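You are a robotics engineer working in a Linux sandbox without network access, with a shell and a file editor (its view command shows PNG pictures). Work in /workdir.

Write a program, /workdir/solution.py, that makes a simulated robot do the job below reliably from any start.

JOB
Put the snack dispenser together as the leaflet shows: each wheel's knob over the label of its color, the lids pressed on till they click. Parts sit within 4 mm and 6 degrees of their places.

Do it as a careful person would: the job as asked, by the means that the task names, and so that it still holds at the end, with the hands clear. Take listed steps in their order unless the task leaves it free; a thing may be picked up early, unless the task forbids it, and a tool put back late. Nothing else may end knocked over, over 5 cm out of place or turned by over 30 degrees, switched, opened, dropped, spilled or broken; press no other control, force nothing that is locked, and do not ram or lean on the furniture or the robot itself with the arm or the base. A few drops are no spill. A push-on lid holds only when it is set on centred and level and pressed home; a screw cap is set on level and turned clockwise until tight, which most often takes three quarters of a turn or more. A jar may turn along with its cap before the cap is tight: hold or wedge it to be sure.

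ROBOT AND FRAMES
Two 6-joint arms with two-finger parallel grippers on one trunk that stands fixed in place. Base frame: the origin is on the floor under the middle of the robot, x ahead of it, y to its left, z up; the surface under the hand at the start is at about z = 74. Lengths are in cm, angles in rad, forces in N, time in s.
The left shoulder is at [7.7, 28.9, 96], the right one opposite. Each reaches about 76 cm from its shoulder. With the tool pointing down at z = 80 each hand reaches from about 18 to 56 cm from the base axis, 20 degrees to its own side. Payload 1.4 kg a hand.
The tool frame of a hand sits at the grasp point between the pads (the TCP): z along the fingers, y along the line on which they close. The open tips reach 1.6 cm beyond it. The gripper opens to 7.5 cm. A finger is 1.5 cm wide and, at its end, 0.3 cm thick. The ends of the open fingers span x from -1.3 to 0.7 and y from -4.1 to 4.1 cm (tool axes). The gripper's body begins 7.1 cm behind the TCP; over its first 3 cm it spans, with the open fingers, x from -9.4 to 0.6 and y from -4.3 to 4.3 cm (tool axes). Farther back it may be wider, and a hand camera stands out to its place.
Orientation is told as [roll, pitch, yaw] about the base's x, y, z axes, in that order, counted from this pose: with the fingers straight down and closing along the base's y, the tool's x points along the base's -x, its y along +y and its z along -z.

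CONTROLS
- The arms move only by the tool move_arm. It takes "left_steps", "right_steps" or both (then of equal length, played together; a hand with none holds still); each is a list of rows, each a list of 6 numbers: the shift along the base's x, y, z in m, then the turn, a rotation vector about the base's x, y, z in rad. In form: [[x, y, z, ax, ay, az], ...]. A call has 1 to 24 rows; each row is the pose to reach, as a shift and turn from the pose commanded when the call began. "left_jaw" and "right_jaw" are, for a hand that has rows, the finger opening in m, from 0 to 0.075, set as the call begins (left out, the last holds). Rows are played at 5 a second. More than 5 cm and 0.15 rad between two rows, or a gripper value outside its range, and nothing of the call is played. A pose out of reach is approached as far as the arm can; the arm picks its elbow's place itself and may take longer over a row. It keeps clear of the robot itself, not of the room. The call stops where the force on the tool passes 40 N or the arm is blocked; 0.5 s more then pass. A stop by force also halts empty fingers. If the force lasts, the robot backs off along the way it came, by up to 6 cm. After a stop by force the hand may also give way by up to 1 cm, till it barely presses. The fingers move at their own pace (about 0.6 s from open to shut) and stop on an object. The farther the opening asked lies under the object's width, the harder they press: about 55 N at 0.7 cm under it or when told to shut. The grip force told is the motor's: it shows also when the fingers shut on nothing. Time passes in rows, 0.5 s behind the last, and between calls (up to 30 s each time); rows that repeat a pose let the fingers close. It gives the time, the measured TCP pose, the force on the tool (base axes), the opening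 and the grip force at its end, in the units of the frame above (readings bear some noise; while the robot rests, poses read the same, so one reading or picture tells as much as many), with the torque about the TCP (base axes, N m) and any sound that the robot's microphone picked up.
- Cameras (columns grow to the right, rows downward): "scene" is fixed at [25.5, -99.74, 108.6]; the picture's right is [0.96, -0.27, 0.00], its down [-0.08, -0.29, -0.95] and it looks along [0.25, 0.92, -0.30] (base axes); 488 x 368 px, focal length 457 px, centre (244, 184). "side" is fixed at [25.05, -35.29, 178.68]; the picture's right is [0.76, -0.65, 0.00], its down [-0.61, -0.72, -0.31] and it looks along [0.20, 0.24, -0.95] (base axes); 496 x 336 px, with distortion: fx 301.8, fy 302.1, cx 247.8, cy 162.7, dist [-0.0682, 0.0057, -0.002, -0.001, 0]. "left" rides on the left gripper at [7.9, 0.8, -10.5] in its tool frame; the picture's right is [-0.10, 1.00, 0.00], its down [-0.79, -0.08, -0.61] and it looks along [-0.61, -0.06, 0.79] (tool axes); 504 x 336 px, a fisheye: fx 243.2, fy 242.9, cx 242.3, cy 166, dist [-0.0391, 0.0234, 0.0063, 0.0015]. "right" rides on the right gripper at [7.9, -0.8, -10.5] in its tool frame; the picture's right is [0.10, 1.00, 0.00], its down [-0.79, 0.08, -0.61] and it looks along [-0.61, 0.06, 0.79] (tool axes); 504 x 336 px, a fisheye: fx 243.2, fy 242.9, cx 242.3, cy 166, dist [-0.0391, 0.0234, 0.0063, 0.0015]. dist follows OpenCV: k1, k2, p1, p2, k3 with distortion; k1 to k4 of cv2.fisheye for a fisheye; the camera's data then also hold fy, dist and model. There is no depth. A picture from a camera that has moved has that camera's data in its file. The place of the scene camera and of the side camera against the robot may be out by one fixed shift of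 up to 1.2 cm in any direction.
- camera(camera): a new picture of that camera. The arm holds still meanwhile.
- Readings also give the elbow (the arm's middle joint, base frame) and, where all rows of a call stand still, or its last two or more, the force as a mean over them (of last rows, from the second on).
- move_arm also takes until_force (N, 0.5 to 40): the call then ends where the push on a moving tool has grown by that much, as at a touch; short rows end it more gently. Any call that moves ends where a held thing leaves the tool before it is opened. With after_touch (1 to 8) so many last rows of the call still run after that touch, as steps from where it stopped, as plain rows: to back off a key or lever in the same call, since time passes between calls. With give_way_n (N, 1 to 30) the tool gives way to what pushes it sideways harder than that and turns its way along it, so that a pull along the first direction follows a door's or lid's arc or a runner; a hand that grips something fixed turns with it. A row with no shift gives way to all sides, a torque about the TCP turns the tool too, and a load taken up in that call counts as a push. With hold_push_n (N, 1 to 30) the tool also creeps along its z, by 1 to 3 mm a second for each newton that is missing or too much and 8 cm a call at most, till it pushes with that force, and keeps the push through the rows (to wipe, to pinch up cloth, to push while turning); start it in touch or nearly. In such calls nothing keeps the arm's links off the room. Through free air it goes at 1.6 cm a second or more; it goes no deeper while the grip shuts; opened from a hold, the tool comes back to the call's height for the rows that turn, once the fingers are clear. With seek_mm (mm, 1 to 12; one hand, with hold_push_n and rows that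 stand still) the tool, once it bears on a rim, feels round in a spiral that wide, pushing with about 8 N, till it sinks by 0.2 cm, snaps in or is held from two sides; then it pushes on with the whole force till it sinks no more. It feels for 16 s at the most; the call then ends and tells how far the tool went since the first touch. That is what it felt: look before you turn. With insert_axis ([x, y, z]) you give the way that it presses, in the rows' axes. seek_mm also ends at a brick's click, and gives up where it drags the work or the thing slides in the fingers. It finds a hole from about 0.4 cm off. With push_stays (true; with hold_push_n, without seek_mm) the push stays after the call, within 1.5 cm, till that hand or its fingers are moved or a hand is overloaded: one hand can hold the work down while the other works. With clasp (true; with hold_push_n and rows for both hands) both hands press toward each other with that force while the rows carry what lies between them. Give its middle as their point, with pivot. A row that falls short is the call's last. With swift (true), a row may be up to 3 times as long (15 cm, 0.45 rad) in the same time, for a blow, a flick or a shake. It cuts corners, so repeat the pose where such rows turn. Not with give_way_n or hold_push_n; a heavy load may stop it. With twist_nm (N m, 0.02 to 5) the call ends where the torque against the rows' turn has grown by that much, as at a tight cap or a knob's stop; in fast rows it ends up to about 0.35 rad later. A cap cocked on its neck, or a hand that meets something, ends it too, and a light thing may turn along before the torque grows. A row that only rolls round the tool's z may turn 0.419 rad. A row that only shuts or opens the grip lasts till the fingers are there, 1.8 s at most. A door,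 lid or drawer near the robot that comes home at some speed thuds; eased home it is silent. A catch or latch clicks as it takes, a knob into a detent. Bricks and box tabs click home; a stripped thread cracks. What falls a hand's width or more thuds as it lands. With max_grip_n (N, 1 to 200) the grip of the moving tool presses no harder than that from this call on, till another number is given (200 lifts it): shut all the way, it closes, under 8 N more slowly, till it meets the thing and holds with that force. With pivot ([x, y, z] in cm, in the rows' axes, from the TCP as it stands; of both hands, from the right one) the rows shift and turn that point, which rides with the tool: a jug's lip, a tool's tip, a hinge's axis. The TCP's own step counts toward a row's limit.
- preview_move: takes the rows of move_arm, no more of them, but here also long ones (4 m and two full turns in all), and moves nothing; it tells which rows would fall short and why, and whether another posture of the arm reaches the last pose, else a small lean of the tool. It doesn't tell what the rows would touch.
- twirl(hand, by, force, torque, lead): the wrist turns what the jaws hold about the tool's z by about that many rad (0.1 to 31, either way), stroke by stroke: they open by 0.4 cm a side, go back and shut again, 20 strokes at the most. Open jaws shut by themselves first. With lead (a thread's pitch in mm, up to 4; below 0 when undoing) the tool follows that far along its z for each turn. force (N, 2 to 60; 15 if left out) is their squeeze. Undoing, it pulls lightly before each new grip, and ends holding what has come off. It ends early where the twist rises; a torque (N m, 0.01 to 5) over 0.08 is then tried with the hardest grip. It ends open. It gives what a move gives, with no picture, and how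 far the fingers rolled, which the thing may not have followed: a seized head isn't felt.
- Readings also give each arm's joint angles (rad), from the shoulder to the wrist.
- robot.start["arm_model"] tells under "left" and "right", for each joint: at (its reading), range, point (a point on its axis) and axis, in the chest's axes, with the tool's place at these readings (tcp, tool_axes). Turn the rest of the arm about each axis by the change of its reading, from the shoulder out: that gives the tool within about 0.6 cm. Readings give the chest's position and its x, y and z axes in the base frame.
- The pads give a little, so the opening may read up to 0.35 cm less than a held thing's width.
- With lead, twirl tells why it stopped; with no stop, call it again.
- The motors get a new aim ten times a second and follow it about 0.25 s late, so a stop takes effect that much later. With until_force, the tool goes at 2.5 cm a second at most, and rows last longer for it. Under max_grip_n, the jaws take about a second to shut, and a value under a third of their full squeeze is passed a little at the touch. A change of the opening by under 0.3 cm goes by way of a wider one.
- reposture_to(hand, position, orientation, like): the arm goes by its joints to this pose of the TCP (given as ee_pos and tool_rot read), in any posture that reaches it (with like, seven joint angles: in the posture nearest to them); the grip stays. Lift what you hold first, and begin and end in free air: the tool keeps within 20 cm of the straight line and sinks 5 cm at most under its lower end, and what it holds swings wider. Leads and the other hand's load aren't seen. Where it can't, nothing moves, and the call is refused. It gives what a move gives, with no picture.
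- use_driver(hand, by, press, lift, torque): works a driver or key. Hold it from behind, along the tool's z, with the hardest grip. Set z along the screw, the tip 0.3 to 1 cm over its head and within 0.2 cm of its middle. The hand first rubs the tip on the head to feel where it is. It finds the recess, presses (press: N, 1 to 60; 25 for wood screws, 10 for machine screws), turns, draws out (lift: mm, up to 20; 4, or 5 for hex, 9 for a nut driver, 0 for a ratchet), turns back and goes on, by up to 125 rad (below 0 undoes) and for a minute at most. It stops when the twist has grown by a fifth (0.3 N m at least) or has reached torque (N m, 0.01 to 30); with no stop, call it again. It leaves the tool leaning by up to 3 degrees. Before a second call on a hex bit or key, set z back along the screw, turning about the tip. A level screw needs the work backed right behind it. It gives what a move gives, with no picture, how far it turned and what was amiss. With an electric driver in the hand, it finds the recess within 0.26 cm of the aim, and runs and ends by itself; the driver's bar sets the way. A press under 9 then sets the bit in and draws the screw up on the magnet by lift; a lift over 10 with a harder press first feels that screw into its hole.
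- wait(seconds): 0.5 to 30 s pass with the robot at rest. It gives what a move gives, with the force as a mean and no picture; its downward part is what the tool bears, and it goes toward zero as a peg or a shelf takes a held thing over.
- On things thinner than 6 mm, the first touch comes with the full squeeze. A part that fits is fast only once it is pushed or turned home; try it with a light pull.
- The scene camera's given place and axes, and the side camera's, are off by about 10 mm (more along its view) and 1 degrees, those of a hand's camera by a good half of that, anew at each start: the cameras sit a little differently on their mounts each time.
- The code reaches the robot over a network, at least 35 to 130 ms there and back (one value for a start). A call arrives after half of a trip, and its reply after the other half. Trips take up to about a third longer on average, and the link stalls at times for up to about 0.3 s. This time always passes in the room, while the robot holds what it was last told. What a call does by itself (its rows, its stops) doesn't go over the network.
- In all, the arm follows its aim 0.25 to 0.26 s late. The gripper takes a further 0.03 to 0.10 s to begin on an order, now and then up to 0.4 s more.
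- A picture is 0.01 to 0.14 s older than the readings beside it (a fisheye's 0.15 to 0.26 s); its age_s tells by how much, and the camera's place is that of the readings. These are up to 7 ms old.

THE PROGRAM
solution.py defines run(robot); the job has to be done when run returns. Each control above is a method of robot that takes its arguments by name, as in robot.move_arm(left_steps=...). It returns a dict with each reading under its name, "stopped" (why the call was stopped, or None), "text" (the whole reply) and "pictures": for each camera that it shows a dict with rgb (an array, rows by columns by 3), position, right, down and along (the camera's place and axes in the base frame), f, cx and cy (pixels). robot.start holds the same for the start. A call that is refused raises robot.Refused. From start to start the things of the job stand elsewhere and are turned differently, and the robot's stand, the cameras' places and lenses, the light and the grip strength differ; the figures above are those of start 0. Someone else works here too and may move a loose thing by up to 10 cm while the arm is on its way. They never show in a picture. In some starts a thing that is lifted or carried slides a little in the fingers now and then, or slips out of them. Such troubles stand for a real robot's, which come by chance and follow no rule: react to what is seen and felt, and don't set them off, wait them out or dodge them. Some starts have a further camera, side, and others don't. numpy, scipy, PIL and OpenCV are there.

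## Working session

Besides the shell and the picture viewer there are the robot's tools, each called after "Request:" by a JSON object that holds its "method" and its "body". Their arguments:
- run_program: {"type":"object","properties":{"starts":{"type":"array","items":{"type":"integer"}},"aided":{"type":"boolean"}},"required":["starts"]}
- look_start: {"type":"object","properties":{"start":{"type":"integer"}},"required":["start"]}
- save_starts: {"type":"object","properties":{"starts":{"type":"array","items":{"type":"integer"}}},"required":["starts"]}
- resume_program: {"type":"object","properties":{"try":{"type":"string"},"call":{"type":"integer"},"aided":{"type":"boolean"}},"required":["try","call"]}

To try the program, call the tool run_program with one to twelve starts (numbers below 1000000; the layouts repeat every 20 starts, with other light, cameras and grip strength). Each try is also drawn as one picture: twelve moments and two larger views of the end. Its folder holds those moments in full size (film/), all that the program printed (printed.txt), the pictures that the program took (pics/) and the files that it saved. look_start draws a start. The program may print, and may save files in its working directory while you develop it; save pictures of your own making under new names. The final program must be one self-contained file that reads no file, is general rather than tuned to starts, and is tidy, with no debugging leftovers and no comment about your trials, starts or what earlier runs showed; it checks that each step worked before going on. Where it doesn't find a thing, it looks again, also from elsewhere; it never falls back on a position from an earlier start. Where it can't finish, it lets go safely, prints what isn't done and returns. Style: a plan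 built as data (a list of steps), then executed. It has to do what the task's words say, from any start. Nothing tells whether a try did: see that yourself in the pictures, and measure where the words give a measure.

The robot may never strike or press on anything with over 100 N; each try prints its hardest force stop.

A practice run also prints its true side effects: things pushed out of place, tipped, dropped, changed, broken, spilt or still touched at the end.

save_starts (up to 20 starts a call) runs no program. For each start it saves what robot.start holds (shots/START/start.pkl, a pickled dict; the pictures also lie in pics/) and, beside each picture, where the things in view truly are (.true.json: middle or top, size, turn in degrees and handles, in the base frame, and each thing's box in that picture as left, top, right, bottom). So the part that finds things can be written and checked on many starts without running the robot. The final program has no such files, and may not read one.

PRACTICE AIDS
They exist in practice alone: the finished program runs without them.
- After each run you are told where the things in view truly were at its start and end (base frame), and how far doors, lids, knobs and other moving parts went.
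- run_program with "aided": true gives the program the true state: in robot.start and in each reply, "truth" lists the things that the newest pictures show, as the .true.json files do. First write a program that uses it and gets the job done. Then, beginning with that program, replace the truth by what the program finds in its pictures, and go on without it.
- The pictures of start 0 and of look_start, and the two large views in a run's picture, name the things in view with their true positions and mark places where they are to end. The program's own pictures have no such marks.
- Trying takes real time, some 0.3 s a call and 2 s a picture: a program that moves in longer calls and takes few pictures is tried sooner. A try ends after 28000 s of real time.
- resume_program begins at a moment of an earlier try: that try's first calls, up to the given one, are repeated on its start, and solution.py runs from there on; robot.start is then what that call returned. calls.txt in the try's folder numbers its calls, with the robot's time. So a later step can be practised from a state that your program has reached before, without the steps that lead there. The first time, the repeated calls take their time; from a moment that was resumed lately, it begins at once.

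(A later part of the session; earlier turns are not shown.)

```bash
cd /workdir/dev; ls -la . src; cat mk.sh; wc -l src/*.py; cat src/1_geom.py src/2_shapes.py
```

```text
.:
total 192
drwxr-xr-x 3 agent agent  4096 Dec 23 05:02 .
drwxr-xr-x 8 agent agent  4096 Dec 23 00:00 ..
-rw-r--r-- 1 agent agent  1247 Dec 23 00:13 P.pkl
-rwxr-xr-x 1 agent agent   276 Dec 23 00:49 all.sh
-rw-r--r-- 1 agent agent  2130 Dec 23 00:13 am.py
-rw-r--r-- 1 agent agent  1617 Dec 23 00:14 am2.py
-rw-r--r-- 1 agent agent  3866 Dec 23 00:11 ba.py
-rw-r--r-- 1 agent agent  4400 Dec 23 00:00 base0.py
-rw-r--r-- 1 agent agent  1542 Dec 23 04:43 c1.py
-rw-r--r-- 1 agent agent 24238 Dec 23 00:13 cams.pkl
-rw-r--r-- 1 agent agent   784 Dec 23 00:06 crop.py
-rw-r--r-- 1 agent agent  1664 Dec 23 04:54 d1.py
-rw-r--r-- 1 agent agent   781 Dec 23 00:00 ex1.py
-rw-r--r-- 1 agent agent  1237 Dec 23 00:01 ex2.py
-rw-r--r-- 1 agent agent  1025 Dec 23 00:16 ex3.py
-rw-r--r-- 1 agent agent  1098 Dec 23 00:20 ex4.py
-rw-r--r-- 1 agent agent  2398 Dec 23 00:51 fake.py
-rw-r--r-- 1 agent agent  2863 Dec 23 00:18 fing.py
-rwxr-xr-x 1 agent agent   229 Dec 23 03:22 lg.sh
-rw-r--r-- 1 agent agent   161 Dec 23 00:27 lib.py
-rw-r--r-- 1 agent agent  3894 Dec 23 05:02 log.py
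-rwxr-xr-x 1 agent agent    85 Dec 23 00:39 mk.sh
-rw-r--r-- 1 agent agent  1246 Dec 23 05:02 res.py
-rw-r--r-- 1 agent agent   585 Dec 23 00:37 sh.py
drwxr-xr-x 2 agent agent  4096 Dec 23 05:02 src
-rw-r--r-- 1 agent agent   598 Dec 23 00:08 t1.py
-rw-r--r-- 1 agent agent   752 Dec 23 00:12 t2.py
-rw-r--r-- 1 agent agent  1264 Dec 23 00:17 t3.py
-rw-r--r-- 1 agent agent  1062 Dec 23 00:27 t4.py
-rw-r--r-- 1 agent agent  1321 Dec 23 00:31 t5.py
-rw-r--r-- 1 agent agent   494 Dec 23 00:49 t6.py
-rw-r--r-- 1 agent agent   498 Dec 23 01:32 t7.py
-rw-r--r-- 1 agent agent  1201 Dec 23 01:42 t8.py
-rw-r--r-- 1 agent agent  1378 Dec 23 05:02 tools.py
-rw-r--r-- 1 agent agent 12063 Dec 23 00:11 vis0.py
-rw-r--r-- 1 agent agent  3998 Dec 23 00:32 x1.py
-rw-r--r-- 1 agent agent   792 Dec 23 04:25 x2.py
-rw-r--r-- 1 agent agent   996 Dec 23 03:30 x3.py
-rw-r--r-- 1 agent agent   494 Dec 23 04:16 x4.py
-rw-r--r-- 1 agent agent  2411 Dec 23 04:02 x5.py

src:
total 124
drwxr-xr-x 2 agent agent  4096 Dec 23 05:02 .
drwxr-xr-x 3 agent agent  4096 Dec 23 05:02 ..
-rw-r--r-- 1 agent agent  5106 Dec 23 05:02 1_geom.py
-rw-r--r-- 1 agent agent 12004 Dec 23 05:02 2_shapes.py
-rw-r--r-- 1 agent agent  9179 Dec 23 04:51 3_vision.py
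-rw-r--r-- 1 agent agent  9341 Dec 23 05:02 4_world.py
-rw-r--r-- 1 agent agent 19748 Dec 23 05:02 5_plan.py
-rw-r--r-- 1 agent agent  5314 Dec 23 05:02 6_move.py
-rw-r--r-- 1 agent agent  7146 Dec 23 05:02 7_find.py
-rw-r--r-- 1 agent agent 29261 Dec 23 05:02 8_job.py
-rw-r--r-- 1 agent agent  1737 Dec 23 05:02 9_main.py
#!/bin/bash
cd /workdir/dev; cat src/[1-9]*.py tools.py log.py "$@" > ../solution.py
  165 src/1_geom.py
  285 src/2_shapes.py
  167 src/3_vision.py
  235 src/4_world.py
  367 src/5_plan.py
  111 src/6_move.py
  134 src/7_find.py
  573 src/8_job.py
   45 src/9_main.py
 2082 total
"""Assembles the snack dispenser.

The hand cameras fit edge models of the parts. A Kalman filter keeps the parts'
poses together with each arm's errors. Lengths are in cm, angles in rad.
"""
from collections import Counter, namedtuple
from copy import deepcopy
from functools import cached_property, lru_cache, partial
from itertools import chain, product
from operator import attrgetter

import cv2
import numpy as np
from scipy.linalg import block_diag
from scipy.spatial import ConvexHull
from scipy.spatial.transform import Rotation

TABLE = 74.0
SIDE = {'left': 1.0, 'right': -1.0}
OTHER = {'left': 'right', 'right': 'left'}
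DEG = np.pi / 180
UP = np.array([0.0, 0.0, 1.0])


class Trouble(Exception):
    """A step did not work out."""


# ------------------------------------------------------------------ geometry

def rot(vector):
    return cv2.Rodrigues(np.asarray(vector, float))[0]


def rx(angle):
    return rot([angle, 0, 0])


def ry(angle):
    return rot([0, angle, 0])


def rz(angle):
    return rot([0, 0, angle])


def pose(R=None, p=(0, 0, 0)):
    T = np.eye(4)
    if R is not None:
        T[:3, :3] = R
    T[:3, 3] = p
    return T


def inv(T):
    return pose(T[:3, :3].T, -T[:3, :3].T @ T[:3, 3])


def place(T, points):
    """Points moved by a pose, or by each of a stack of poses."""
    return np.asarray(points, float) @ np.swapaxes(T[..., :3, :3], -1, -2) + T[..., None, :3, 3]


def shifted(T, shift):
    out = T.copy()
    out[..., :3, 3] += shift
    return out


def twist(T, step):
    """T shifted by step[:3] and turned about its own origin by step[3:]."""
    return pose(rot(step[3:]) @ T[:3, :3], T[:3, 3] + step[:3])


def gap(A, B):
    """The twist that takes B to A."""
    return np.r_[A[:3, 3] - B[:3, 3], Rotation.from_matrix(A[:3, :3] @ B[:3, :3].T).as_rotvec()]


def lever(arm):
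    """Carries a twist over to a point that lies `arm` away."""
    A = np.eye(6)
    A[:3, 3:] = np.cross(arm, np.eye(3))
    return A


def unit(v):
    return v / (np.linalg.norm(v, axis=-1, keepdims=True) + 1e-12)


def norm(v):
    return np.linalg.norm(v, axis=-1)


def yaw_of(T):
    return np.arctan2(T[1, 0], T[0, 0])


def wrap(angle):
    return (angle + np.pi) % (2 * np.pi) - np.pi


# ---------------------------------------------------------------- kinematics

DOWN = np.diag([-1.0, 1.0, -1.0])
FLANGE = np.array([[0.0, 0, 1], [0, 1, 0], [-1, 0, 0]])
UPPER, FORE, KINK = 26.4, np.hypot(24.5, 6), np.arctan2(24.5, 6)
WRIST, HAND = 7.4, np.array([16.63, 0, -4.4])
JOINT_LOW = np.array([-2.5, -1.53, -KINK, -1.535, -1.535, -2.059])
JOINT_HIGH = np.array([2.5, 2.05, 1.48, 1.535, 1.535, 2.059])


def shoulder(hand):
    return np.array([6.0, 30.0 * SIDE[hand], 96.0])


def skeleton(hand, q):
    """Elbow and both wrist joints for: base yaw, shoulder, elbow, wrist pitch, wrist yaw, roll."""
    angles = np.cumsum(q[..., 1:4], -1) + [0, KINK, np.pi / 2]
    out = 2 + np.cumsum([UPPER, FORE, WRIST] * np.sin(angles), -1)
    up = np.cumsum([UPPER, FORE, WRIST] * np.cos(angles), -1)
    return shoulder(hand) + np.stack([out * np.cos(q[..., :1]), out * np.sin(q[..., :1]), up], -1)


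def forward(hand, q):
    """Tool pose for joint angles, or for rows of them."""
    arm = Rotation.from_euler('ZY', np.stack([q[..., 0], q[..., 1:4].sum(-1)], -1))
    R = (arm * Rotation.from_euler('ZX', q[..., 4:])).as_matrix()
    T = np.zeros(q.shape[:-1] + (4, 4))
    T[..., :3, :3], T[..., :3, 3], T[..., 3, 3] = R @ FLANGE, skeleton(hand, q)[..., 2, :] + R @ HAND, 1
    return T


def sag_torques(q):
    """What gravity puts on shoulder, elbow and wrist pitch, in N m."""
    wrist = 0.6 * np.cos(q[..., 1:4].sum(-1))
    elbow = 4.9 * np.cos(q[..., 1] + q[..., 2] - 0.24) + wrist
    return np.stack([8.4 * np.sin(q[..., 1]) + elbow, elbow, wrist], -1)


def inverse(hand, T):
    """Joint angles for a pose or a stack of poses; the elbow is straight where out of reach."""
    R = T[..., :3, :3] @ FLANGE.T
    w = T[..., :3, 3] - R @ HAND - shoulder(hand)
    yaw = np.arctan2(w[..., 1], w[..., 0])
    c, s = np.cos(yaw)[..., None], np.sin(yaw)[..., None]
    out, across = c * R[..., 0, :] + s * R[..., 1, :], c * R[..., 1, :] - s * R[..., 0, :]
    pitch = np.arctan2(-R[..., 2, 0], out[..., 0])
    r = np.hypot(w[..., 0], w[..., 1]) - 2 - WRIST * np.cos(pitch)
    h = w[..., 2] + WRIST * np.sin(pitch)
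    bend = np.arccos(np.clip((r * r + h * h - UPPER ** 2 - FORE ** 2) / (2 * UPPER * FORE), -1, 1))
    lean = np.arctan2(r, h) - np.arctan2(FORE * np.sin(bend), UPPER + FORE * np.cos(bend))
    return np.stack([yaw, lean, bend - KINK, pitch - lean - bend + KINK,
                     np.arcsin(np.clip(across[..., 0], -1, 1)),
                     np.arctan2(-across[..., 2], across[..., 1])], -1)


def tool_pose(point, heading, tilt, roll=0.0):
    """Fingers down, leant by `tilt` so that they point toward `heading`."""
    return pose(rz(heading) @ ry(-tilt) @ DOWN @ rz(roll), point)


def read_pose(reply, hand):
    R = Rotation.from_euler('xyz', reply[hand + '_tool_rot']).as_matrix()
    return pose(R @ DOWN, reply[hand + '_ee_pos'])


# -------------------------------------------------------------------- shapes

class Shape:
    """Edges to look for, convex solids that hide edges, and boxes to keep clear of.

    An edge's `lit` points to the side of it that is usually the brighter one.
    """
    SPACING = 0.35

    def __init__(self):
        self.frame = np.eye(4)
        self.rows, self.solids = [], []

    def line(self, a, b, lit=(0, 0, 0), radius=0.0):
        a, b = place(self.frame, [a, b])
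        length = norm(b - a)
        n = max(1, int((length - 0.3) / self.SPACING))
        for t in 0.5 + (np.arange(n) - (n - 1) / 2) / n * max(length - 0.3, 0) / length:
            self.rows.append(np.r_[a + t * (b - a), (b - a) / length, self.frame[:3, :3] @ lit, radius])

    def arc(self, centre, r, lit=0, start=0.0, sweep=2 * np.pi):
        n = int(max(12 * sweep / (2 * np.pi), r * sweep / self.SPACING))
        R = self.frame[:3, :3]
        for angle in start + (np.arange(n) + 0.5) / n * sweep:
            u = np.array([np.cos(angle), np.sin(angle), 0])
            self.rows.append(np.r_[place(self.frame, [centre + r * u])[0], R @ np.cross(UP, u), R @ u * lit, 0])

    def rect(self, centre, hx, hy, lit=0, r=0.0):
        for k, (a, b) in enumerate([(hx, hy), (hy, hx)] * 2):
            R = rz(k * np.pi / 2)
            self.line(centre + R @ [a, r - b, 0], centre + R @ [a, b - r, 0], R[:, 0] * lit)
            if r:
                self.arc(centre + R @ [a - r, b - r, 0], r, lit, k * np.pi / 2, np.pi / 2)

    def posts(self, hx, hy, low, high):
        for x, y in product((-hx, hx), (-hy, hy)):
            self.line((x, y, low), (x, y, high))

    def rod(self, x, r, low, high):
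        for side in (-r, r):
            self.line((x, 0, low), (x, 0, high), radius=side)
        self.hull([(x + r * np.cos(a), r * np.sin(a), z) for a in np.arange(8) * np.pi / 4 for z in (low, high)])

    def hull(self, points):
        planes = ConvexHull(place(self.frame, points)).equations
        self.solids.append(planes[np.unique(planes.round(4), axis=0, return_index=True)[1]])

    def block(self, xs, ys, zs):
        self.hull(list(product(xs, ys, zs)))

    def slab(self, hx, hy, r, height):
        self.hull([(i * (hx - a), j * (hy - b), z) for i, j in product((-1, 1), repeat=2)
                   for a, b in ((0, 0.8 * r), (0.8 * r, 0)) for z in (0, height)])

    def finish(self, *boxes):
        """Each box is given by its lowest and highest x, y and z."""
        rows = np.array(self.rows)
        self.points, self.ways, self.lit, self.radius = rows[:, :3], rows[:, 3:6], rows[:, 6:9], rows[:, 9]
        most = max([len(planes) for planes in self.solids] + [1])
        self.planes = np.array([np.vstack([planes] + [planes[:1]] * (most - len(planes)))
                                for planes in self.solids]).reshape(-1, most, 4)
        self.boxes = np.array(boxes, float).reshape(-1, 3, 2)
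        self.skin = np.vstack([np.zeros((0, 3))] + [box_skin(box) for box in self.boxes])
        return self

    @cached_property
    def body(self):
        """Points spread evenly inside the boxes."""
        rng = np.random.default_rng(0)
        sizes = np.ptp(self.boxes, axis=2)
        shares = np.maximum(sizes, 1).prod(1)
        k = rng.choice(len(shares), 80, p=shares / shares.sum())
        return self.boxes[k].mean(2) + rng.uniform(-0.45, 0.45, (80, 3)) * sizes[k]

    def __deepcopy__(self, memo):
        return self


def box_skin(box):
    grid = np.array(list(product(*[np.linspace(a, b, 2 + int((b - a) / 2.2)) for a, b in box])))
    return grid[np.isclose(grid[:, :, None], box).any((1, 2))]


def both(half):
    return -half, half


SOCKET_X, CHUTE_X = 10.8, 4.7
LABEL_Y, LABEL_Z = -4.76, 1.68


def foot_shape():
    s = Shape()
    s.slab(12.94, 6.42, 1.6, 1.68)
    s.rect((0, 0, 1.68), 12.91, 6.39, 1, 1.6)
    s.rect((0, 0, 0.18), 12.94, 6.42, 1, 1.6)
    for k in (-1, 1):
        s.rod(k * SOCKET_X, 1.54, 1.68, 3.8)
        s.arc((k * SOCKET_X, 0, 3.8), 1.54)
        s.arc((k * SOCKET_X, 0, 3.8), 1.02, 1)
        s.arc((k * SOCKET_X, 0, 1.68), 1.54, 1)
        s.rect((k * CHUTE_X, LABEL_Y, LABEL_Z), 4.035, 1.24, -1)
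    return s.finish([both(13), both(6.5), (0, 1.8)],
                    *[[(x - 1.5, x + 1.5), both(1.5), (1.8, 3.8)] for x in both(SOCKET_X)])


def bridge_shape():
    s = Shape()
    s.slab(12.47, 2.8, 0.9, 1.6)
    s.rect((0, 0, 0.06), 12.46, 2.78, 0, 0.9)
    s.rect((0, 0, 1.6), 12.5, 2.82, 0, 0.9)
    for k in (-1, 1):
        s.arc((k * SOCKET_X, 0, 1.6), 0.62, 1)
        s.rect((k * CHUTE_X, 0, 1.6), 2.25, 1.85, 1)
    return s.finish([both(12.5), both(2.8), (0, 1.6)])


def block_shape():
    s = Shape()
    s.block(both(6.5), both(2.8), (0, 2.6))
    s.posts(6.5, 2.8, 0, 2.6)
    for z in (0.13, 2.6):
        s.rect((0, 0, z), 6.5, 2.8)
    return s.finish([both(6.5), both(2.8), (0, 2.6)])


def leaflet_shape():
    s = Shape()
    s.frame = pose(rx(62 * DEG), (0, -2.6, 13.4))
    s.block(both(21), both(14.85), (-0.3, 0))
    s.rect((0, 0, 0), 21, 14.85, -1)
    return s.finish(*[[both(21), (0.53 * z - 9.7, 9.7), (z, z + 4.4)] for z in np.arange(6) * 4.4])


def leg_shape():
    s = Shape()
    s.rod(0, 0.98, 0, 8.5)
    s.rod(0, 0.58, 8.5, 10.3)
    for z, r in ((0, 0.98), (8.52, 0.98), (10.48, 0.47)):
        s.arc((0, 0, z), r)
    return s.finish([both(1), both(1), (0, 8.5)], [both(0.6), both(0.6), (8.5, 10.5)])


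def chute_shape():
    s = Shape()
    hx, hy, wall, slot, low, floor, top = 2.8, 2.6, 0.31, 0.55, 2.4, 4.6, 8.8
    s.block(both(2.2), both(1.8), (0, low))
    s.block(both(hx), both(hy), (low, floor))
    s.posts(2.2, 1.8, 0, low)
    s.rect((0, 0, 0), 2.2, 1.8)
    s.posts(hx, hy, low, top)
    s.rect((0, 0, low), hx, hy)
    for i in (-1, 1):
        s.block((i * hx, i * (hx - wall)), both(hy), (floor, top))
        s.line((i * hx, -hy, top), (i * hx, hy, top), (-i, 0, 0))
        s.line((i * (hx - wall), wall - hy, top), (i * (hx - wall), hy - wall, top), (i, 0, 0))
        s.line((-slot, i * hy, floor), (slot, i * hy, floor))
        for j in (-1, 1):
            s.block((i * slot, i * hx), (j * hy, j * (hy - wall)), (floor, top))
            for inset, lit in ((0, -j), (wall, j)):
                y = j * (hy - inset)
                s.line((i * (slot + 0.5), y, top), (i * (hx - inset), y, top), (0, lit, 0))
                s.line((i * slot, y, floor), (i * slot, y, top - 0.75))
    return s.finish([both(hx), both(hy), (low, top)], [both(2.2), both(1.8), (0, low)])


def canister_shape():
    s = Shape()
    hx, hy, wall, low, rim, top = 4.24, 2.93, 0.34, 1.29, 10.44, 11.2
    for i in (-1, 1):
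        s.block((i * hx, i * (hx - wall)), both(hy), (rim, top))
        s.block(both(hx), (i * hy, i * (hy - wall)), (rim, top))
    s.rect((0, 0, top), hx, hy, -1)
    s.rect((0, 0, top), hx - wall, hy - wall, 1)
    s.rect((0, 0, rim), hx, hy)
    s.rect((0, 0, rim), hx - wall, hy - wall)
    s.posts(4.2, 2.9, low, rim)
    s.rect((0, 0, low), 4.2, 2.9)
    s.rect((0, 0, 0.08), 2.45, 2.23)
    s.rect((0, 0, 1.49), 2.17, 1.96)
    return s.finish([both(4.2), both(2.9), (low, 6)], [both(2.45), both(2.25), (0, low)],
                    *[[(x - 0.15, x + 0.15), both(2.9), (6, top)] for x in both(4.07)],
                    *[[both(4.2), (y - 0.15, y + 0.15), (6, top)] for y in both(2.77)])


def lid_shape():
    s = Shape()
    s.block(both(4.33), both(3.02), (0.64, 0.97))
    s.block(both(3.8), both(2.41), (0, 0.64))
    s.rect((0, 0, 0.97), 4.33, 3.02, 1)
    s.rect((0, 0, 0.64), 4.33, 3.02, 1)
    s.rect((0, 0, 0), 3.8, 2.41, 1)
    s.rod(0, 0.83, 0.97, 2.22)
    s.arc((0, 0, 2.52), 1.05, -1)
    s.arc((0, 0, 0.97), 0.83, 1)
    return s.finish([both(4.3), both(3), (0, 1)], [both(1), both(1), (1, 2.7)])


def wheel_shape(paddles):
    s = Shape()
    axle = s.frame = pose(rx(-np.pi / 2))
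    s.rod(0, 1.31, -3.67, -2.4)
    s.rod(0, 0.35, -2.4, -1.19)
    s.rod(0, 0.35, 2.93, 3.8)
    for z, r in ((-3.67, 1.31), (-2.4, 1.31), (3.8, 0.35)):
        s.arc((0, 0, z), r)
    for k in range(paddles):
        s.frame = axle @ pose(rz(np.pi / 2 + np.pi * (1 + 2 * k) / paddles))
        s.block((0, 2.1), both(0.08), (-1.19, 2.93))
        s.line((2.1, 0, -1.19), (2.1, 0, 2.93))
        for z in (-1.19, 2.93):
            s.line((0.7, 0, z), (2.1, 0, z))
    return s.finish([both(1.9), (-1.2, 2.9), both(1.6)], [both(1.2), (-3.7, -2.4), both(1.2)],
                    [both(0.4), (-2.4, 3.8), both(0.4)])


SHAPES = {'foot': foot_shape(), 'bridge': bridge_shape(), 'block': block_shape(), 'leg': leg_shape(),
          'chute': chute_shape(), 'canister': canister_shape(), 'lid': lid_shape(),
          'orange': wheel_shape(4), 'green': wheel_shape(6), 'leaflet': leaflet_shape()}

PARTS = {'foot': 1, 'leaflet': 1, 'block': 1, 'leg': 2, 'bridge': 1, 'chute': 2, 'orange': 1, 'green': 1,
         'canister': 2, 'lid': 2}
FIXTURES = ('leaflet', 'block')
NAMES = {kind: kind + ' wheel' * (kind in ('orange', 'green')) for kind in PARTS}

# How each kind can rest on the table: first as it should stand, then as it may lie after a fall.
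RESTS = {kind: [pose()] for kind in SHAPES}
RESTS['orange'], RESTS['green'] = [pose(p=1.58 * UP)], [pose(p=1.88 * UP)]
RESTS['leg'] += [pose(ry(90 * DEG), (-4.7, 0, 0.98))]
RESTS['chute'] += [pose(ry(90 * DEG), (-5, 0, 2.8)), pose(ry(90 * DEG) @ rz(90 * DEG), (-5, 0, 2.6))]
RESTS['canister'] += [pose(ry(90 * DEG), (-6, 0, 4.22)), pose(ry(90 * DEG) @ rz(90 * DEG), (-6, 0, 2.92))]

# Each surface's lightness, warmth and greenness against the table's, from least to most.
BLACK, WOOD = [(-9, -0.6), both(0.3), both(0.15)], [(-1.2, 0.4), (0.35, 0.9), both(0.2)]
TINTS = {'table': [(-0.9, 0.6), both(0.04), both(0.05)], 'foot': BLACK, 'lid': BLACK, 'bridge': WOOD, 'block': WOOD,
         'orange': [both(9), (0.95, 9), both(9)], 'green': [both(9), both(9), (0.35, 9)],
         'canister': [(-0.9, 0.1), (-0.5, -0.06), (-0.05, 0.12)], 'chute': [(-0.8, 0.6), (0.035, 0.2), both(0.06)],
         'leg': [(-1.2, 0.6), (0.025, 0.3), both(0.06)], 'leaflet': [(0.2, 9), both(0.2), both(0.06)]}

FINGER_INNER = [(-0.47, 0.02, 1.5), (-1.75, 0.01, 0), (-3.27, 0.11, -1.7), (-4.9, 0.24, -3.4)]
FINGER_OUTER = [(0.64, 0.25, 1.4), (0.64, 0.51, 0), (0.64, 0.74, -1.3), (0.65, 1.31, -2.7), (0.65, 1.86, -4)]


@lru_cache(64)
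def finger_outline(width):
    s = Shape()
    for k in (-1, 1):
        s.frame = pose(np.diag([1, k, 1]), (0, k * width / 2, 0))
        for outline, lit in ((FINGER_INNER, -1), (FINGER_OUTER, 1)):
            for a, b in zip(outline, outline[1:]):
                s.line(a, b, (0, lit, 0))
        for y in (0.1, 0.2):
            s.line((0.51, y - 0.05, 1.6), (0.51, y + 0.05, 1.6), (0, 0, 1))
    return s.finish()


@lru_cache(64)
def hand_solid(width):
    """What the hand hides from a camera."""
    s = Shape()
    s.line((0, 0, 0), UP)
    for k in (-1, 1):
        s.frame = pose(np.diag([1, k, 1]), (0, k * width / 2, 0))
        s.hull([(0.8, -0.15, 1.8), (-0.6, -0.15, 1.8), (0.8, 0.45, 1.8), (-0.6, 0.45, 1.8), (0.9, -0.15, -7),
                (0.9, 3.2, -7), (-8, -0.15, -7), (-8, 3.2, -7), (0.9, 2.8, -5)])
    s.frame = np.eye(4)
    s.block((-9.5, 1.5), both(6), (-14, -6.3))
    return s.finish()


@lru_cache(64)
def hand_balls(width):
    """Balls (x, y, z, radius) that fill the hand."""
    balls = []
    for z, back, thick in ((1.45, -0.7, 0.3), (0.8, -1.2, 0.4), (0, -1.9, 0.52), (-1, -2.9, 0.8),
                           (-2, -4, 1.2), (-3.4, -5.8, 1.8), (-5.4, -9.2, 2.8)):
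        r = thick / 2
        for x in np.linspace(back + r, 0.7 - r, 2 + int((0.7 - back) / (1.0 + thick))):
            balls += [(x, k * (width / 2 + r), z, r) for k in (-1, 1)]
    balls += [(x, y, -7.6, 1.6) for x in (-8, -5.6, -3.2, -0.8) for y in np.linspace(-4.2, 4.2, 5)]
    balls += [(-4.4, 0, z, 3.3) for z in (-11, -14, -17)]
    balls += [(-8, 0, -9.5, 2.2), (-8.5, 0, -16.6, 3.2), (1.5, 0, -10, 1.8), (4.8, 0, -10.6, 1.6), (8.3, 0, -11.2, 2.6)]
    return np.array(balls)
```

```bash
cd /workdir/dev; cat src/3_vision.py src/4_world.py
```

```text
# -------------------------------------------------------------------- vision

Edges = namedtuple('Edges', 'points pixels normals slopes lit weights')
Fit = namedtuple('Fit', 'step info pull support count')


def camera_pose(picture):
    axes = np.array([picture['right'], picture['down'], picture['along']]).T
    return pose(Rotation.from_matrix(axes).as_matrix(), picture['position'])


def hidden(points, eye, bodies):
    """Which points the solids of the (shape, pose) pairs hide from the eye."""
    out = np.zeros(len(points), bool)
    for shape, T in bodies:
        if len(shape.planes) and len(points):
            local = place(inv(T), points)
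            depth = -(shape.planes[..., :3] @ local.T + shape.planes[..., 3:] + 0.03)
            rate = shape.planes[..., :3] @ (place(inv(T), [eye]) - local).T + 1e-12
            t = depth / rate
            out |= (np.where(rate < 0, t, 0).max(1) < np.where(rate > 0, t, 1).min(1).clip(max=1)).any(0)
    return out


def match(offsets, strengths, expected, sigma):
    """The likely offset of each edge point, and how sure that is."""
    p = strengths * np.exp(-0.5 * ((offsets - expected[:, None]) / sigma) ** 2)
    total = p.sum(1)
    return (p * offsets).sum(1) / (total + 1e-9), total / (total + 0.15)


def likeness(tones, kind):
    """How well tones, taken against the table's, suit a kind of surface. Shade makes all warmer."""
    tones = tones + 0.12 * np.minimum(tones[:, :1], 0) * [0, 1, 0]
    low, high = np.transpose(TINTS[kind])
    return np.clip(0.5 + np.minimum(tones - low, high - tones) / [0.4, 0.04, 0.05], 0, 1).prod(1)


class View:
    """A fisheye picture and the pose T that its camera is believed to have."""

    def __init__(self, picture):
        self.T = camera_pose(picture)
        self.focal = np.array([picture['f'], picture.get('fy', picture['f'])])
        self.centre = np.array([picture['cx'], picture['cy']])
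        self.bend = np.r_[np.array(picture['dist'])[::-1], 1]
        self.rgb = cv2.GaussianBlur(picture['rgb'].astype(np.float32), (0, 0), 0.5)
        self.size = np.array(self.rgb.shape[1::-1])
        light = self.rgb.mean(2)
        level = cv2.GaussianBlur(light, (0, 0), 6)[..., None] + 50
        colours = np.dstack([light, self.rgb[..., 0] - self.rgb[..., 2], 1.5 * (self.rgb[..., 1] - light)])
        self.gx, self.gy = [cv2.Scharr(colours, -1, *order, scale=1 / 32) / level for order in ((1, 0), (0, 1))]

    def pixels(self, points):
        c = (points - self.T[:3, 3]) @ self.T[:3, :3]
        r = np.hypot(c[..., 0], c[..., 1]) + 1e-9
        angle = np.minimum(np.arctan2(r, c[..., 2]), 1.5)
        return c[..., :2] * (angle * np.polyval(self.bend, angle ** 2) / r)[..., None] * self.focal + self.centre

    def inside(self, pixels):
        return ((pixels > 3) & (pixels < self.size - 4)).all(-1) & (norm(pixels - self.centre) < 262)

    @cached_property
    def tones(self):
        """Lightness, warmth and greenness, as logarithms."""
        r, g, b = np.log(cv2.GaussianBlur(self.rgb, (0, 0), 1.0) + 8).transpose(2, 0, 1)
        return np.dstack([(r + g + b) / 3, r - b, g - (r + b) / 2])

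    def sample(self, points, hiders, outlines=()):
        """Which points are in plain view and outside the outlines, and the tones there."""
        covered = np.zeros(self.rgb.shape[:2], np.uint8)
        for outline in map(self.pixels, outlines):
            if self.inside(outline).any():
                cv2.fillConvexPoly(covered, cv2.convexHull(outline.round().astype(np.int32)), 1)
        pixels = self.pixels(points)
        keep = np.flatnonzero(self.inside(pixels))
        columns, rows = pixels[keep].round().astype(int).T
        free = (covered[rows, columns] == 0) & ~hidden(points[keep], self.T[:3, 3], hiders)
        return keep[free], self.tones[rows[free], columns[free]]

    def edges(self, shape, T, hiders):
        """The shape's edge points in view; slopes are pixels per twist of the shape."""
        eye = self.T[:3, 3]
        points, ways = place(T, shape.points), shape.ways @ T[:3, :3].T
        across = np.cross(ways, unit(points - eye))
        points = points + unit(across) * shape.radius[:, None]
        keep = np.flatnonzero(self.inside(self.pixels(points)) & (norm(across) > 0.3))
        keep = keep[~hidden(points[keep], eye, [(shape, T)] + hiders)]
        points, pixels = points[keep], self.pixels(points[keep])
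        moves = np.stack([(self.pixels(points + 0.01 * axis) - pixels) / 0.01 for axis in np.eye(3)], -1)
        along = np.einsum('nij,nj->ni', moves, ways[keep])
        normals = unit(along)[:, ::-1] * [-1, 1]
        lit = np.sign(np.einsum('ni,nij,nj->n', normals, moves, shape.lit[keep] @ T[:3, :3].T))
        slopes = np.concatenate([moves, np.cross((points - T[:3, 3])[:, None], moves)], -1)
        return Edges(points, pixels, normals, slopes, lit, np.minimum(1, norm(along) * Shape.SPACING / 4))

    def peaks(self, edges, reach):
        """Offsets and strengths of the picture's edges along each normal."""
        steps = np.arange(-reach - 0.5, reach + 0.6, 0.5)
        n = edges.normals
        tangents = n[:, ::-1] * [1, -1]
        gx = gy = 0
        for shift in (-1.3, 0, 1.3):
            at = ((edges.pixels + shift * tangents)[:, None] + steps[:, None] * n[:, None]).astype(np.float32)
            gx = gx + cv2.remap(self.gx, at, None, cv2.INTER_CUBIC) / 3
            gy = gy + cv2.remap(self.gy, at, None, cv2.INTER_CUBIC) / 3
        across, along = [gx * u[:, 0, None, None] + gy * u[:, 1, None, None] for u in (n, tangents)]
        size = norm(across)
        before, here, after = size[:, :-2], size[:, 1:-1], size[:, 2:]
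        strengths = ((here > before) & (here >= after)) * here ** 2 / (here ** 2 + 0.015 ** 2)
        strengths *= np.exp(-(norm(along)[:, 1:-1] / (here + 1e-6) / 0.45) ** 2)
        strengths *= np.where(across[:, 1:-1, 0] * edges.lit[:, None] < -0.5 * here, 0.15, 1)
        fine = (before - after) / np.minimum(before - 2 * here + after, -1e-9)
        return steps[1:-1] + 0.25 * np.clip(fine, -1, 1), strengths

    @cached_property
    def edge_maps(self):
        """Edge strength in eight directions, blurred much and little."""
        maps = {2.6: [], 1.2: []}
        for angle in np.arange(8) * np.pi / 8:
            c, s = np.cos(angle), np.sin(angle)
            across, along = ((self.gx * c + self.gy * s) ** 2).sum(2), ((self.gy * c - self.gx * s) ** 2).sum(2)
            strength = np.maximum(across - 3 * along, 0) / (across + 0.025 ** 2)
            for blur, layers in maps.items():
                layer = cv2.GaussianBlur(strength, (0, 0), blur)
                layers.append(np.pad(layer - cv2.blur(layer, (21, 21)), 1))
        return [np.array(layers) for layers in maps.values()]

    def search(self, edges, spread):
        """The twist, of those that the spread allows, that lays most edge points on edges."""
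        pick = slice(None, None, 1 + len(edges.points) // 110)
        pixels, slopes, normals = edges.pixels[pick], edges.slopes[pick], edges.normals[pick]
        layer = np.round(np.arctan2(normals[:, 1], normals[:, 0]) / np.pi * 8).astype(int) % 8
        values, vectors = np.linalg.eigh(spread)
        root = vectors * np.sqrt(np.maximum(values, 0))
        rng = np.random.default_rng(0)
        best = np.zeros((1, 6))
        for level, scale, tries, keep in ((0, 1.1, 1500, 40), (0, 0.3, 25, 30), (1, 0.15, 30, 15), (1, 0.07, 40, 1)):
            draws = np.vstack([best, np.repeat(best, tries, 0) + scale * rng.normal(size=(len(best) * tries, 6))])
            at = np.clip(np.round(pixels + np.einsum('nij,kj->kni', slopes, draws @ root.T, optimize=True)) + 1,
                         0, self.size + 1).astype(int)
            score = self.edge_maps[level][layer, at[..., 1], at[..., 0]].mean(1) - 0.001 * (draws ** 2).sum(1)
            best = draws[np.argsort(-score)[:keep]]
        return root @ best[0]

    def fit(self, shape, T, spread, hiders):
        """Fits the shape near T. Gives the twist, and its evidence in information form."""
        edges = self.edges(shape, T, hiders)
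        if len(edges.points) < 12:
            return None
        doubt = np.sqrt(np.einsum('nij,jk,nik->', edges.slopes, spread, edges.slopes) / len(edges.points))
        step = self.search(edges, spread) if doubt > 3 else np.zeros(6)
        for reach, sigmas in ((5, (2.2, 1.9, 1.6, 1.4, 1.2)), (3, (1.1, 1.0, 0.9, 0.8, 0.7, 0.7))):
            edges = self.edges(shape, twist(T, step), hiders)
            if len(edges.points) < 12:
                return None
            offsets, strengths = self.peaks(edges, reach)
            H = np.einsum('ni,nij->nj', edges.normals, edges.slopes)
            offsets = offsets + (H @ step)[:, None]
            for sigma in sigmas:
                found, sure = match(offsets, strengths, H @ step, sigma)
                weighted = H.T * sure * edges.weights / max(sigma, 1.0) ** 2
                info, pull = weighted @ H, weighted @ found
                step = spread @ np.linalg.solve(np.eye(6) + info @ spread, pull)
        return Fit(step, info, pull, np.average(sure, weights=edges.weights), edges.weights.sum())


# --------------------------------------------------------------- world model

def variances(shift, turn):
    """A twist's covariance from its deviations in cm and degrees."""
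    return np.diag(np.r_[np.broadcast_to(shift, 3), np.broadcast_to(turn, 3) * DEG] ** 2)


class Node:
    """A frame whose pose T in its parent is estimated."""
    size = 6
    slope = np.eye(6)

    def __init__(self, parent, T):
        self.parent, self.T = parent, T

    def nudge(self, step):
        self.T = twist(self.T, step)


class Chain(Node):
    """An arm's joints, read with offsets and sagging under the arm's weight."""
    size = 9

    def __init__(self, parent, hand, reading):
        self.parent, self.hand, self.reading = parent, hand, reading
        self.errors = np.r_[np.zeros(6), 0.1 * DEG, 0.1 * DEG, 0.9 * DEG]

    def offsets(self, q, errors):
        sag = errors[..., 6:] * sag_torques(q)
        return errors[..., :6] + sag @ np.eye(6)[1:4]

    def bent(self, q, errors):
        return shifted(forward(self.hand, q + self.offsets(q, errors)), -shoulder(self.hand))

    @property
    def T(self):
        return self.bent(inverse(self.hand, self.reading), self.errors)

    @property
    def slope(self):
        here = self.T
        near = self.bent(inverse(self.hand, self.reading), self.errors + 1e-5 * np.eye(9))
        return np.array([gap(T, here) for T in near]).T / 1e-5

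    def nudge(self, step):
        self.errors = self.errors + step


class Thing(Node):
    """A part. Its parent is None on the table, the tool in a hand, or the foot once it is fitted."""

    def __init__(self, kind, T):
        super().__init__(None, T)
        self.kind, self.shape = kind, SHAPES[kind]
        self.side = self.home = self.grasp = None
        self.gone = False


Arm = namedtuple('Arm', 'base chain tool camera')


class World:
    SLACK = variances(0.07, 0.15)
    NUDGED = variances((0.25, 0.25, 0.01), (0.1, 0.1, 2.5))
    IN_HAND = variances((0.2, 0.05, 0.2), (1, 3, 1))
    SEATED = variances(0.06, 1)

    def __init__(self, start):
        self.nodes, self.things, self.arms, self.widths = [], [], {}, {}
        self.P = np.zeros((0, 0))
        self.table, self.greys, self.lost = None, {}, []
        for hand in SIDE:
            reading = read_pose(start, hand)
            base = self.add(Node(None, pose(p=shoulder(hand))), variances(0.7, 1.0))
            chain = self.add(Chain(base, hand, reading), np.diag(np.r_[[2.3] * 6, 0.05, 0.07, 0.5] * DEG) ** 2)
            tool = self.add(Node(chain, np.eye(4)), self.SLACK)
            mount = inv(reading) @ camera_pose(start['pictures'][hand])
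            self.arms[hand] = Arm(base, chain, tool, self.add(Node(tool, mount), variances(0.45, 0.4)))
            self.widths[hand] = start[hand + '_width']

    def add(self, node, spread):
        node.span = slice(len(self.P), len(self.P) + node.size)
        self.nodes.append(node)
        self.P = block_diag(self.P, spread)
        return node

    def put(self, kind, T, spread):
        self.things.append(self.add(Thing(kind, T), spread))
        return self.things[-1]

    def forget(self, thing):
        """Drops a thing, and what is fitted to it, from the model. The place is noted for the search."""
        self.lost.append(np.r_[self.where(thing)[:2, 3], TABLE])
        self.things = [other for other in self.things if thing not in (other, other.parent)]

    def all(self, kind):
        return [thing for thing in self.things if thing.kind == kind]

    def missing(self):
        return [kind for kind, count in PARTS.items() if len(self.all(kind)) < count and kind not in FIXTURES]

    def inland(self, points):
        """How far points lie inside the table's outline."""
        return -(points[..., :2] @ self.table[:, :2].T + self.table[:, 2]).max(-1)

    def loosen(self, node, spread):
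        self.P[node.span, node.span] += spread

    def may_turn(self, node, point, degrees):
        """Allows for a turn about the upright through a point."""
        step = both_ways(self.where(node.parent)).T @ lever(self.where(node)[:3, 3] - point)[:, 5] * degrees * DEG
        self.loosen(node, np.outer(step, step))

    def reset(self, node, parent, T, spread):
        """Gives the node a pose that owes nothing to earlier pictures."""
        node.parent, node.T = parent, T
        self.P[node.span] = self.P[:, node.span] = 0
        self.loosen(node, spread)

    def locate(self, node):
        """The node's pose in the room, and its twist per change of the state."""
        if node is None:
            return np.eye(4), np.zeros((6, len(self.P)))
        above, J = self.locate(node.parent)
        T = above @ node.T
        J = lever(T[:3, 3] - above[:3, 3]) @ J
        J[:, node.span] += both_ways(above) @ node.slope
        return T, J

    def where(self, node):
        return np.eye(4) if node is None else self.where(node.parent) @ node.T

    def between(self, node, other):
        """The node's pose, and the slope of its twist against the other node."""
        (T, J), (base, K) = self.locate(node), self.locate(other)
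        return T, J - lever(T[:3, 3] - base[:3, 3]) @ K

    def hand_over(self, node, parent):
        """Changes the node's parent and keeps what is known of its pose."""
        T, J = self.between(node, parent)
        above = self.where(parent)
        change = np.eye(len(self.P))
        change[node.span] = both_ways(above).T @ J
        self.P = change @ self.P @ change.T
        node.parent, node.T = parent, inv(above) @ T

    def update(self, A, info, pull):
        """Takes in evidence about the twist A @ state."""
        gain = self.P @ A.T @ np.linalg.inv(np.eye(len(A)) + info @ A @ self.P @ A.T)
        step = gain @ pull
        self.P = self.P - gain @ info @ A @ self.P
        self.P = (self.P + self.P.T) / 2
        for node in self.nodes:
            node.nudge(step[node.span])

    def read(self, reply):
        """Takes new readings. The farther an arm went, the less its slack is the same."""
        for hand, arm in self.arms.items():
            reading = read_pose(reply, hand)
            moved = gap(reading, arm.chain.reading)
            same = np.exp(-norm(moved[:3]) / 12 - norm(moved[3:]) / 0.6 - 0.01)
            arm.chain.reading, self.widths[hand] = reading, reply[hand + '_width']
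            arm.tool.T = twist(np.eye(4), same * gap(arm.tool.T, np.eye(4)))
            self.P[arm.tool.span] *= same
            self.P[:, arm.tool.span] *= same
            self.loosen(arm.tool, (1 - same ** 2) * self.SLACK)

    def tool(self, hand):
        return self.where(self.arms[hand].tool)

    def tool_at(self, hand, q):
        """Where the tool truly is when the joints read q."""
        arm = self.arms[hand]
        return arm.base.T @ arm.chain.bent(q, arm.chain.errors) @ arm.tool.T

    def joints(self, hand, T):
        """What the joints read when the tool truly is at T."""
        arm = self.arms[hand]
        q = true = inverse(hand, shifted(inv(arm.base.T) @ T @ inv(arm.tool.T), shoulder(hand)))
        for _ in range(3):
            q = true - arm.chain.offsets(q, arm.chain.errors)
        return np.where(true[..., 2:3] > 0.1 - KINK, q, JOINT_LOW)

    def held(self, hand):
        return next((thing for thing in self.things if thing.parent is self.arms[hand].tool), None)

    def hands(self):
        return [(hand_solid(round(self.widths[hand], 1)), self.tool(hand)) for hand in SIDE]

    def hiders(self, but=None):
        return self.hands() + [(thing.shape, self.where(thing)) for thing in self.things if thing is not but]

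    def see_fingers(self, hand, view):
        arm = self.arms[hand]
        if self.widths[hand] > 1.8 and not self.held(hand):
            view.T = self.where(arm.camera)
            T, A = self.between(arm.tool, arm.camera)
            fit = view.fit(finger_outline(round(self.widths[hand], 2)), T, A @ self.P @ A.T, [])
            if fit and fit.support > 0.55:
                self.update(A, fit.info, fit.pull)

    def see(self, hand, view, thing, slips):
        """Fits one thing and updates the state. A slip is a spread by which it may have moved unseen."""
        camera = self.arms[hand].camera
        view.T = self.where(camera)
        T, A = self.between(thing, camera)
        known, axes, hiders = A @ self.P @ A.T, A[:, thing.span], self.hiders(thing)
        fit = None
        for slip in slips:
            loose = known + axes @ slip @ axes.T
            fit = view.fit(thing.shape, T, loose, hiders)
            if fit is None or fit.count < 10:
                return None
            if margin(thing, fit) > 0:
                if likelihood(loose, fit) > likelihood(known, fit) + 3:
                    self.loosen(thing, slip)
                self.update(A, fit.info, fit.pull)
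                break
        return fit


def both_ways(T):
    return np.kron(np.eye(2), T[:3, :3])


def likelihood(spread, fit):
    M = np.eye(6) + fit.info @ spread
    return 0.5 * fit.pull @ spread @ np.linalg.solve(M, fit.pull) - 0.5 * np.linalg.slogdet(M)[1]


def margin(thing, fit):
    """By how much more of a thing's edges were found than chance would give. Long straight edges match easily."""
    return fit.support - (0.47 if thing.kind in ('foot', 'bridge', 'block') else 0.36) - 0.9 / np.sqrt(fit.count)
```

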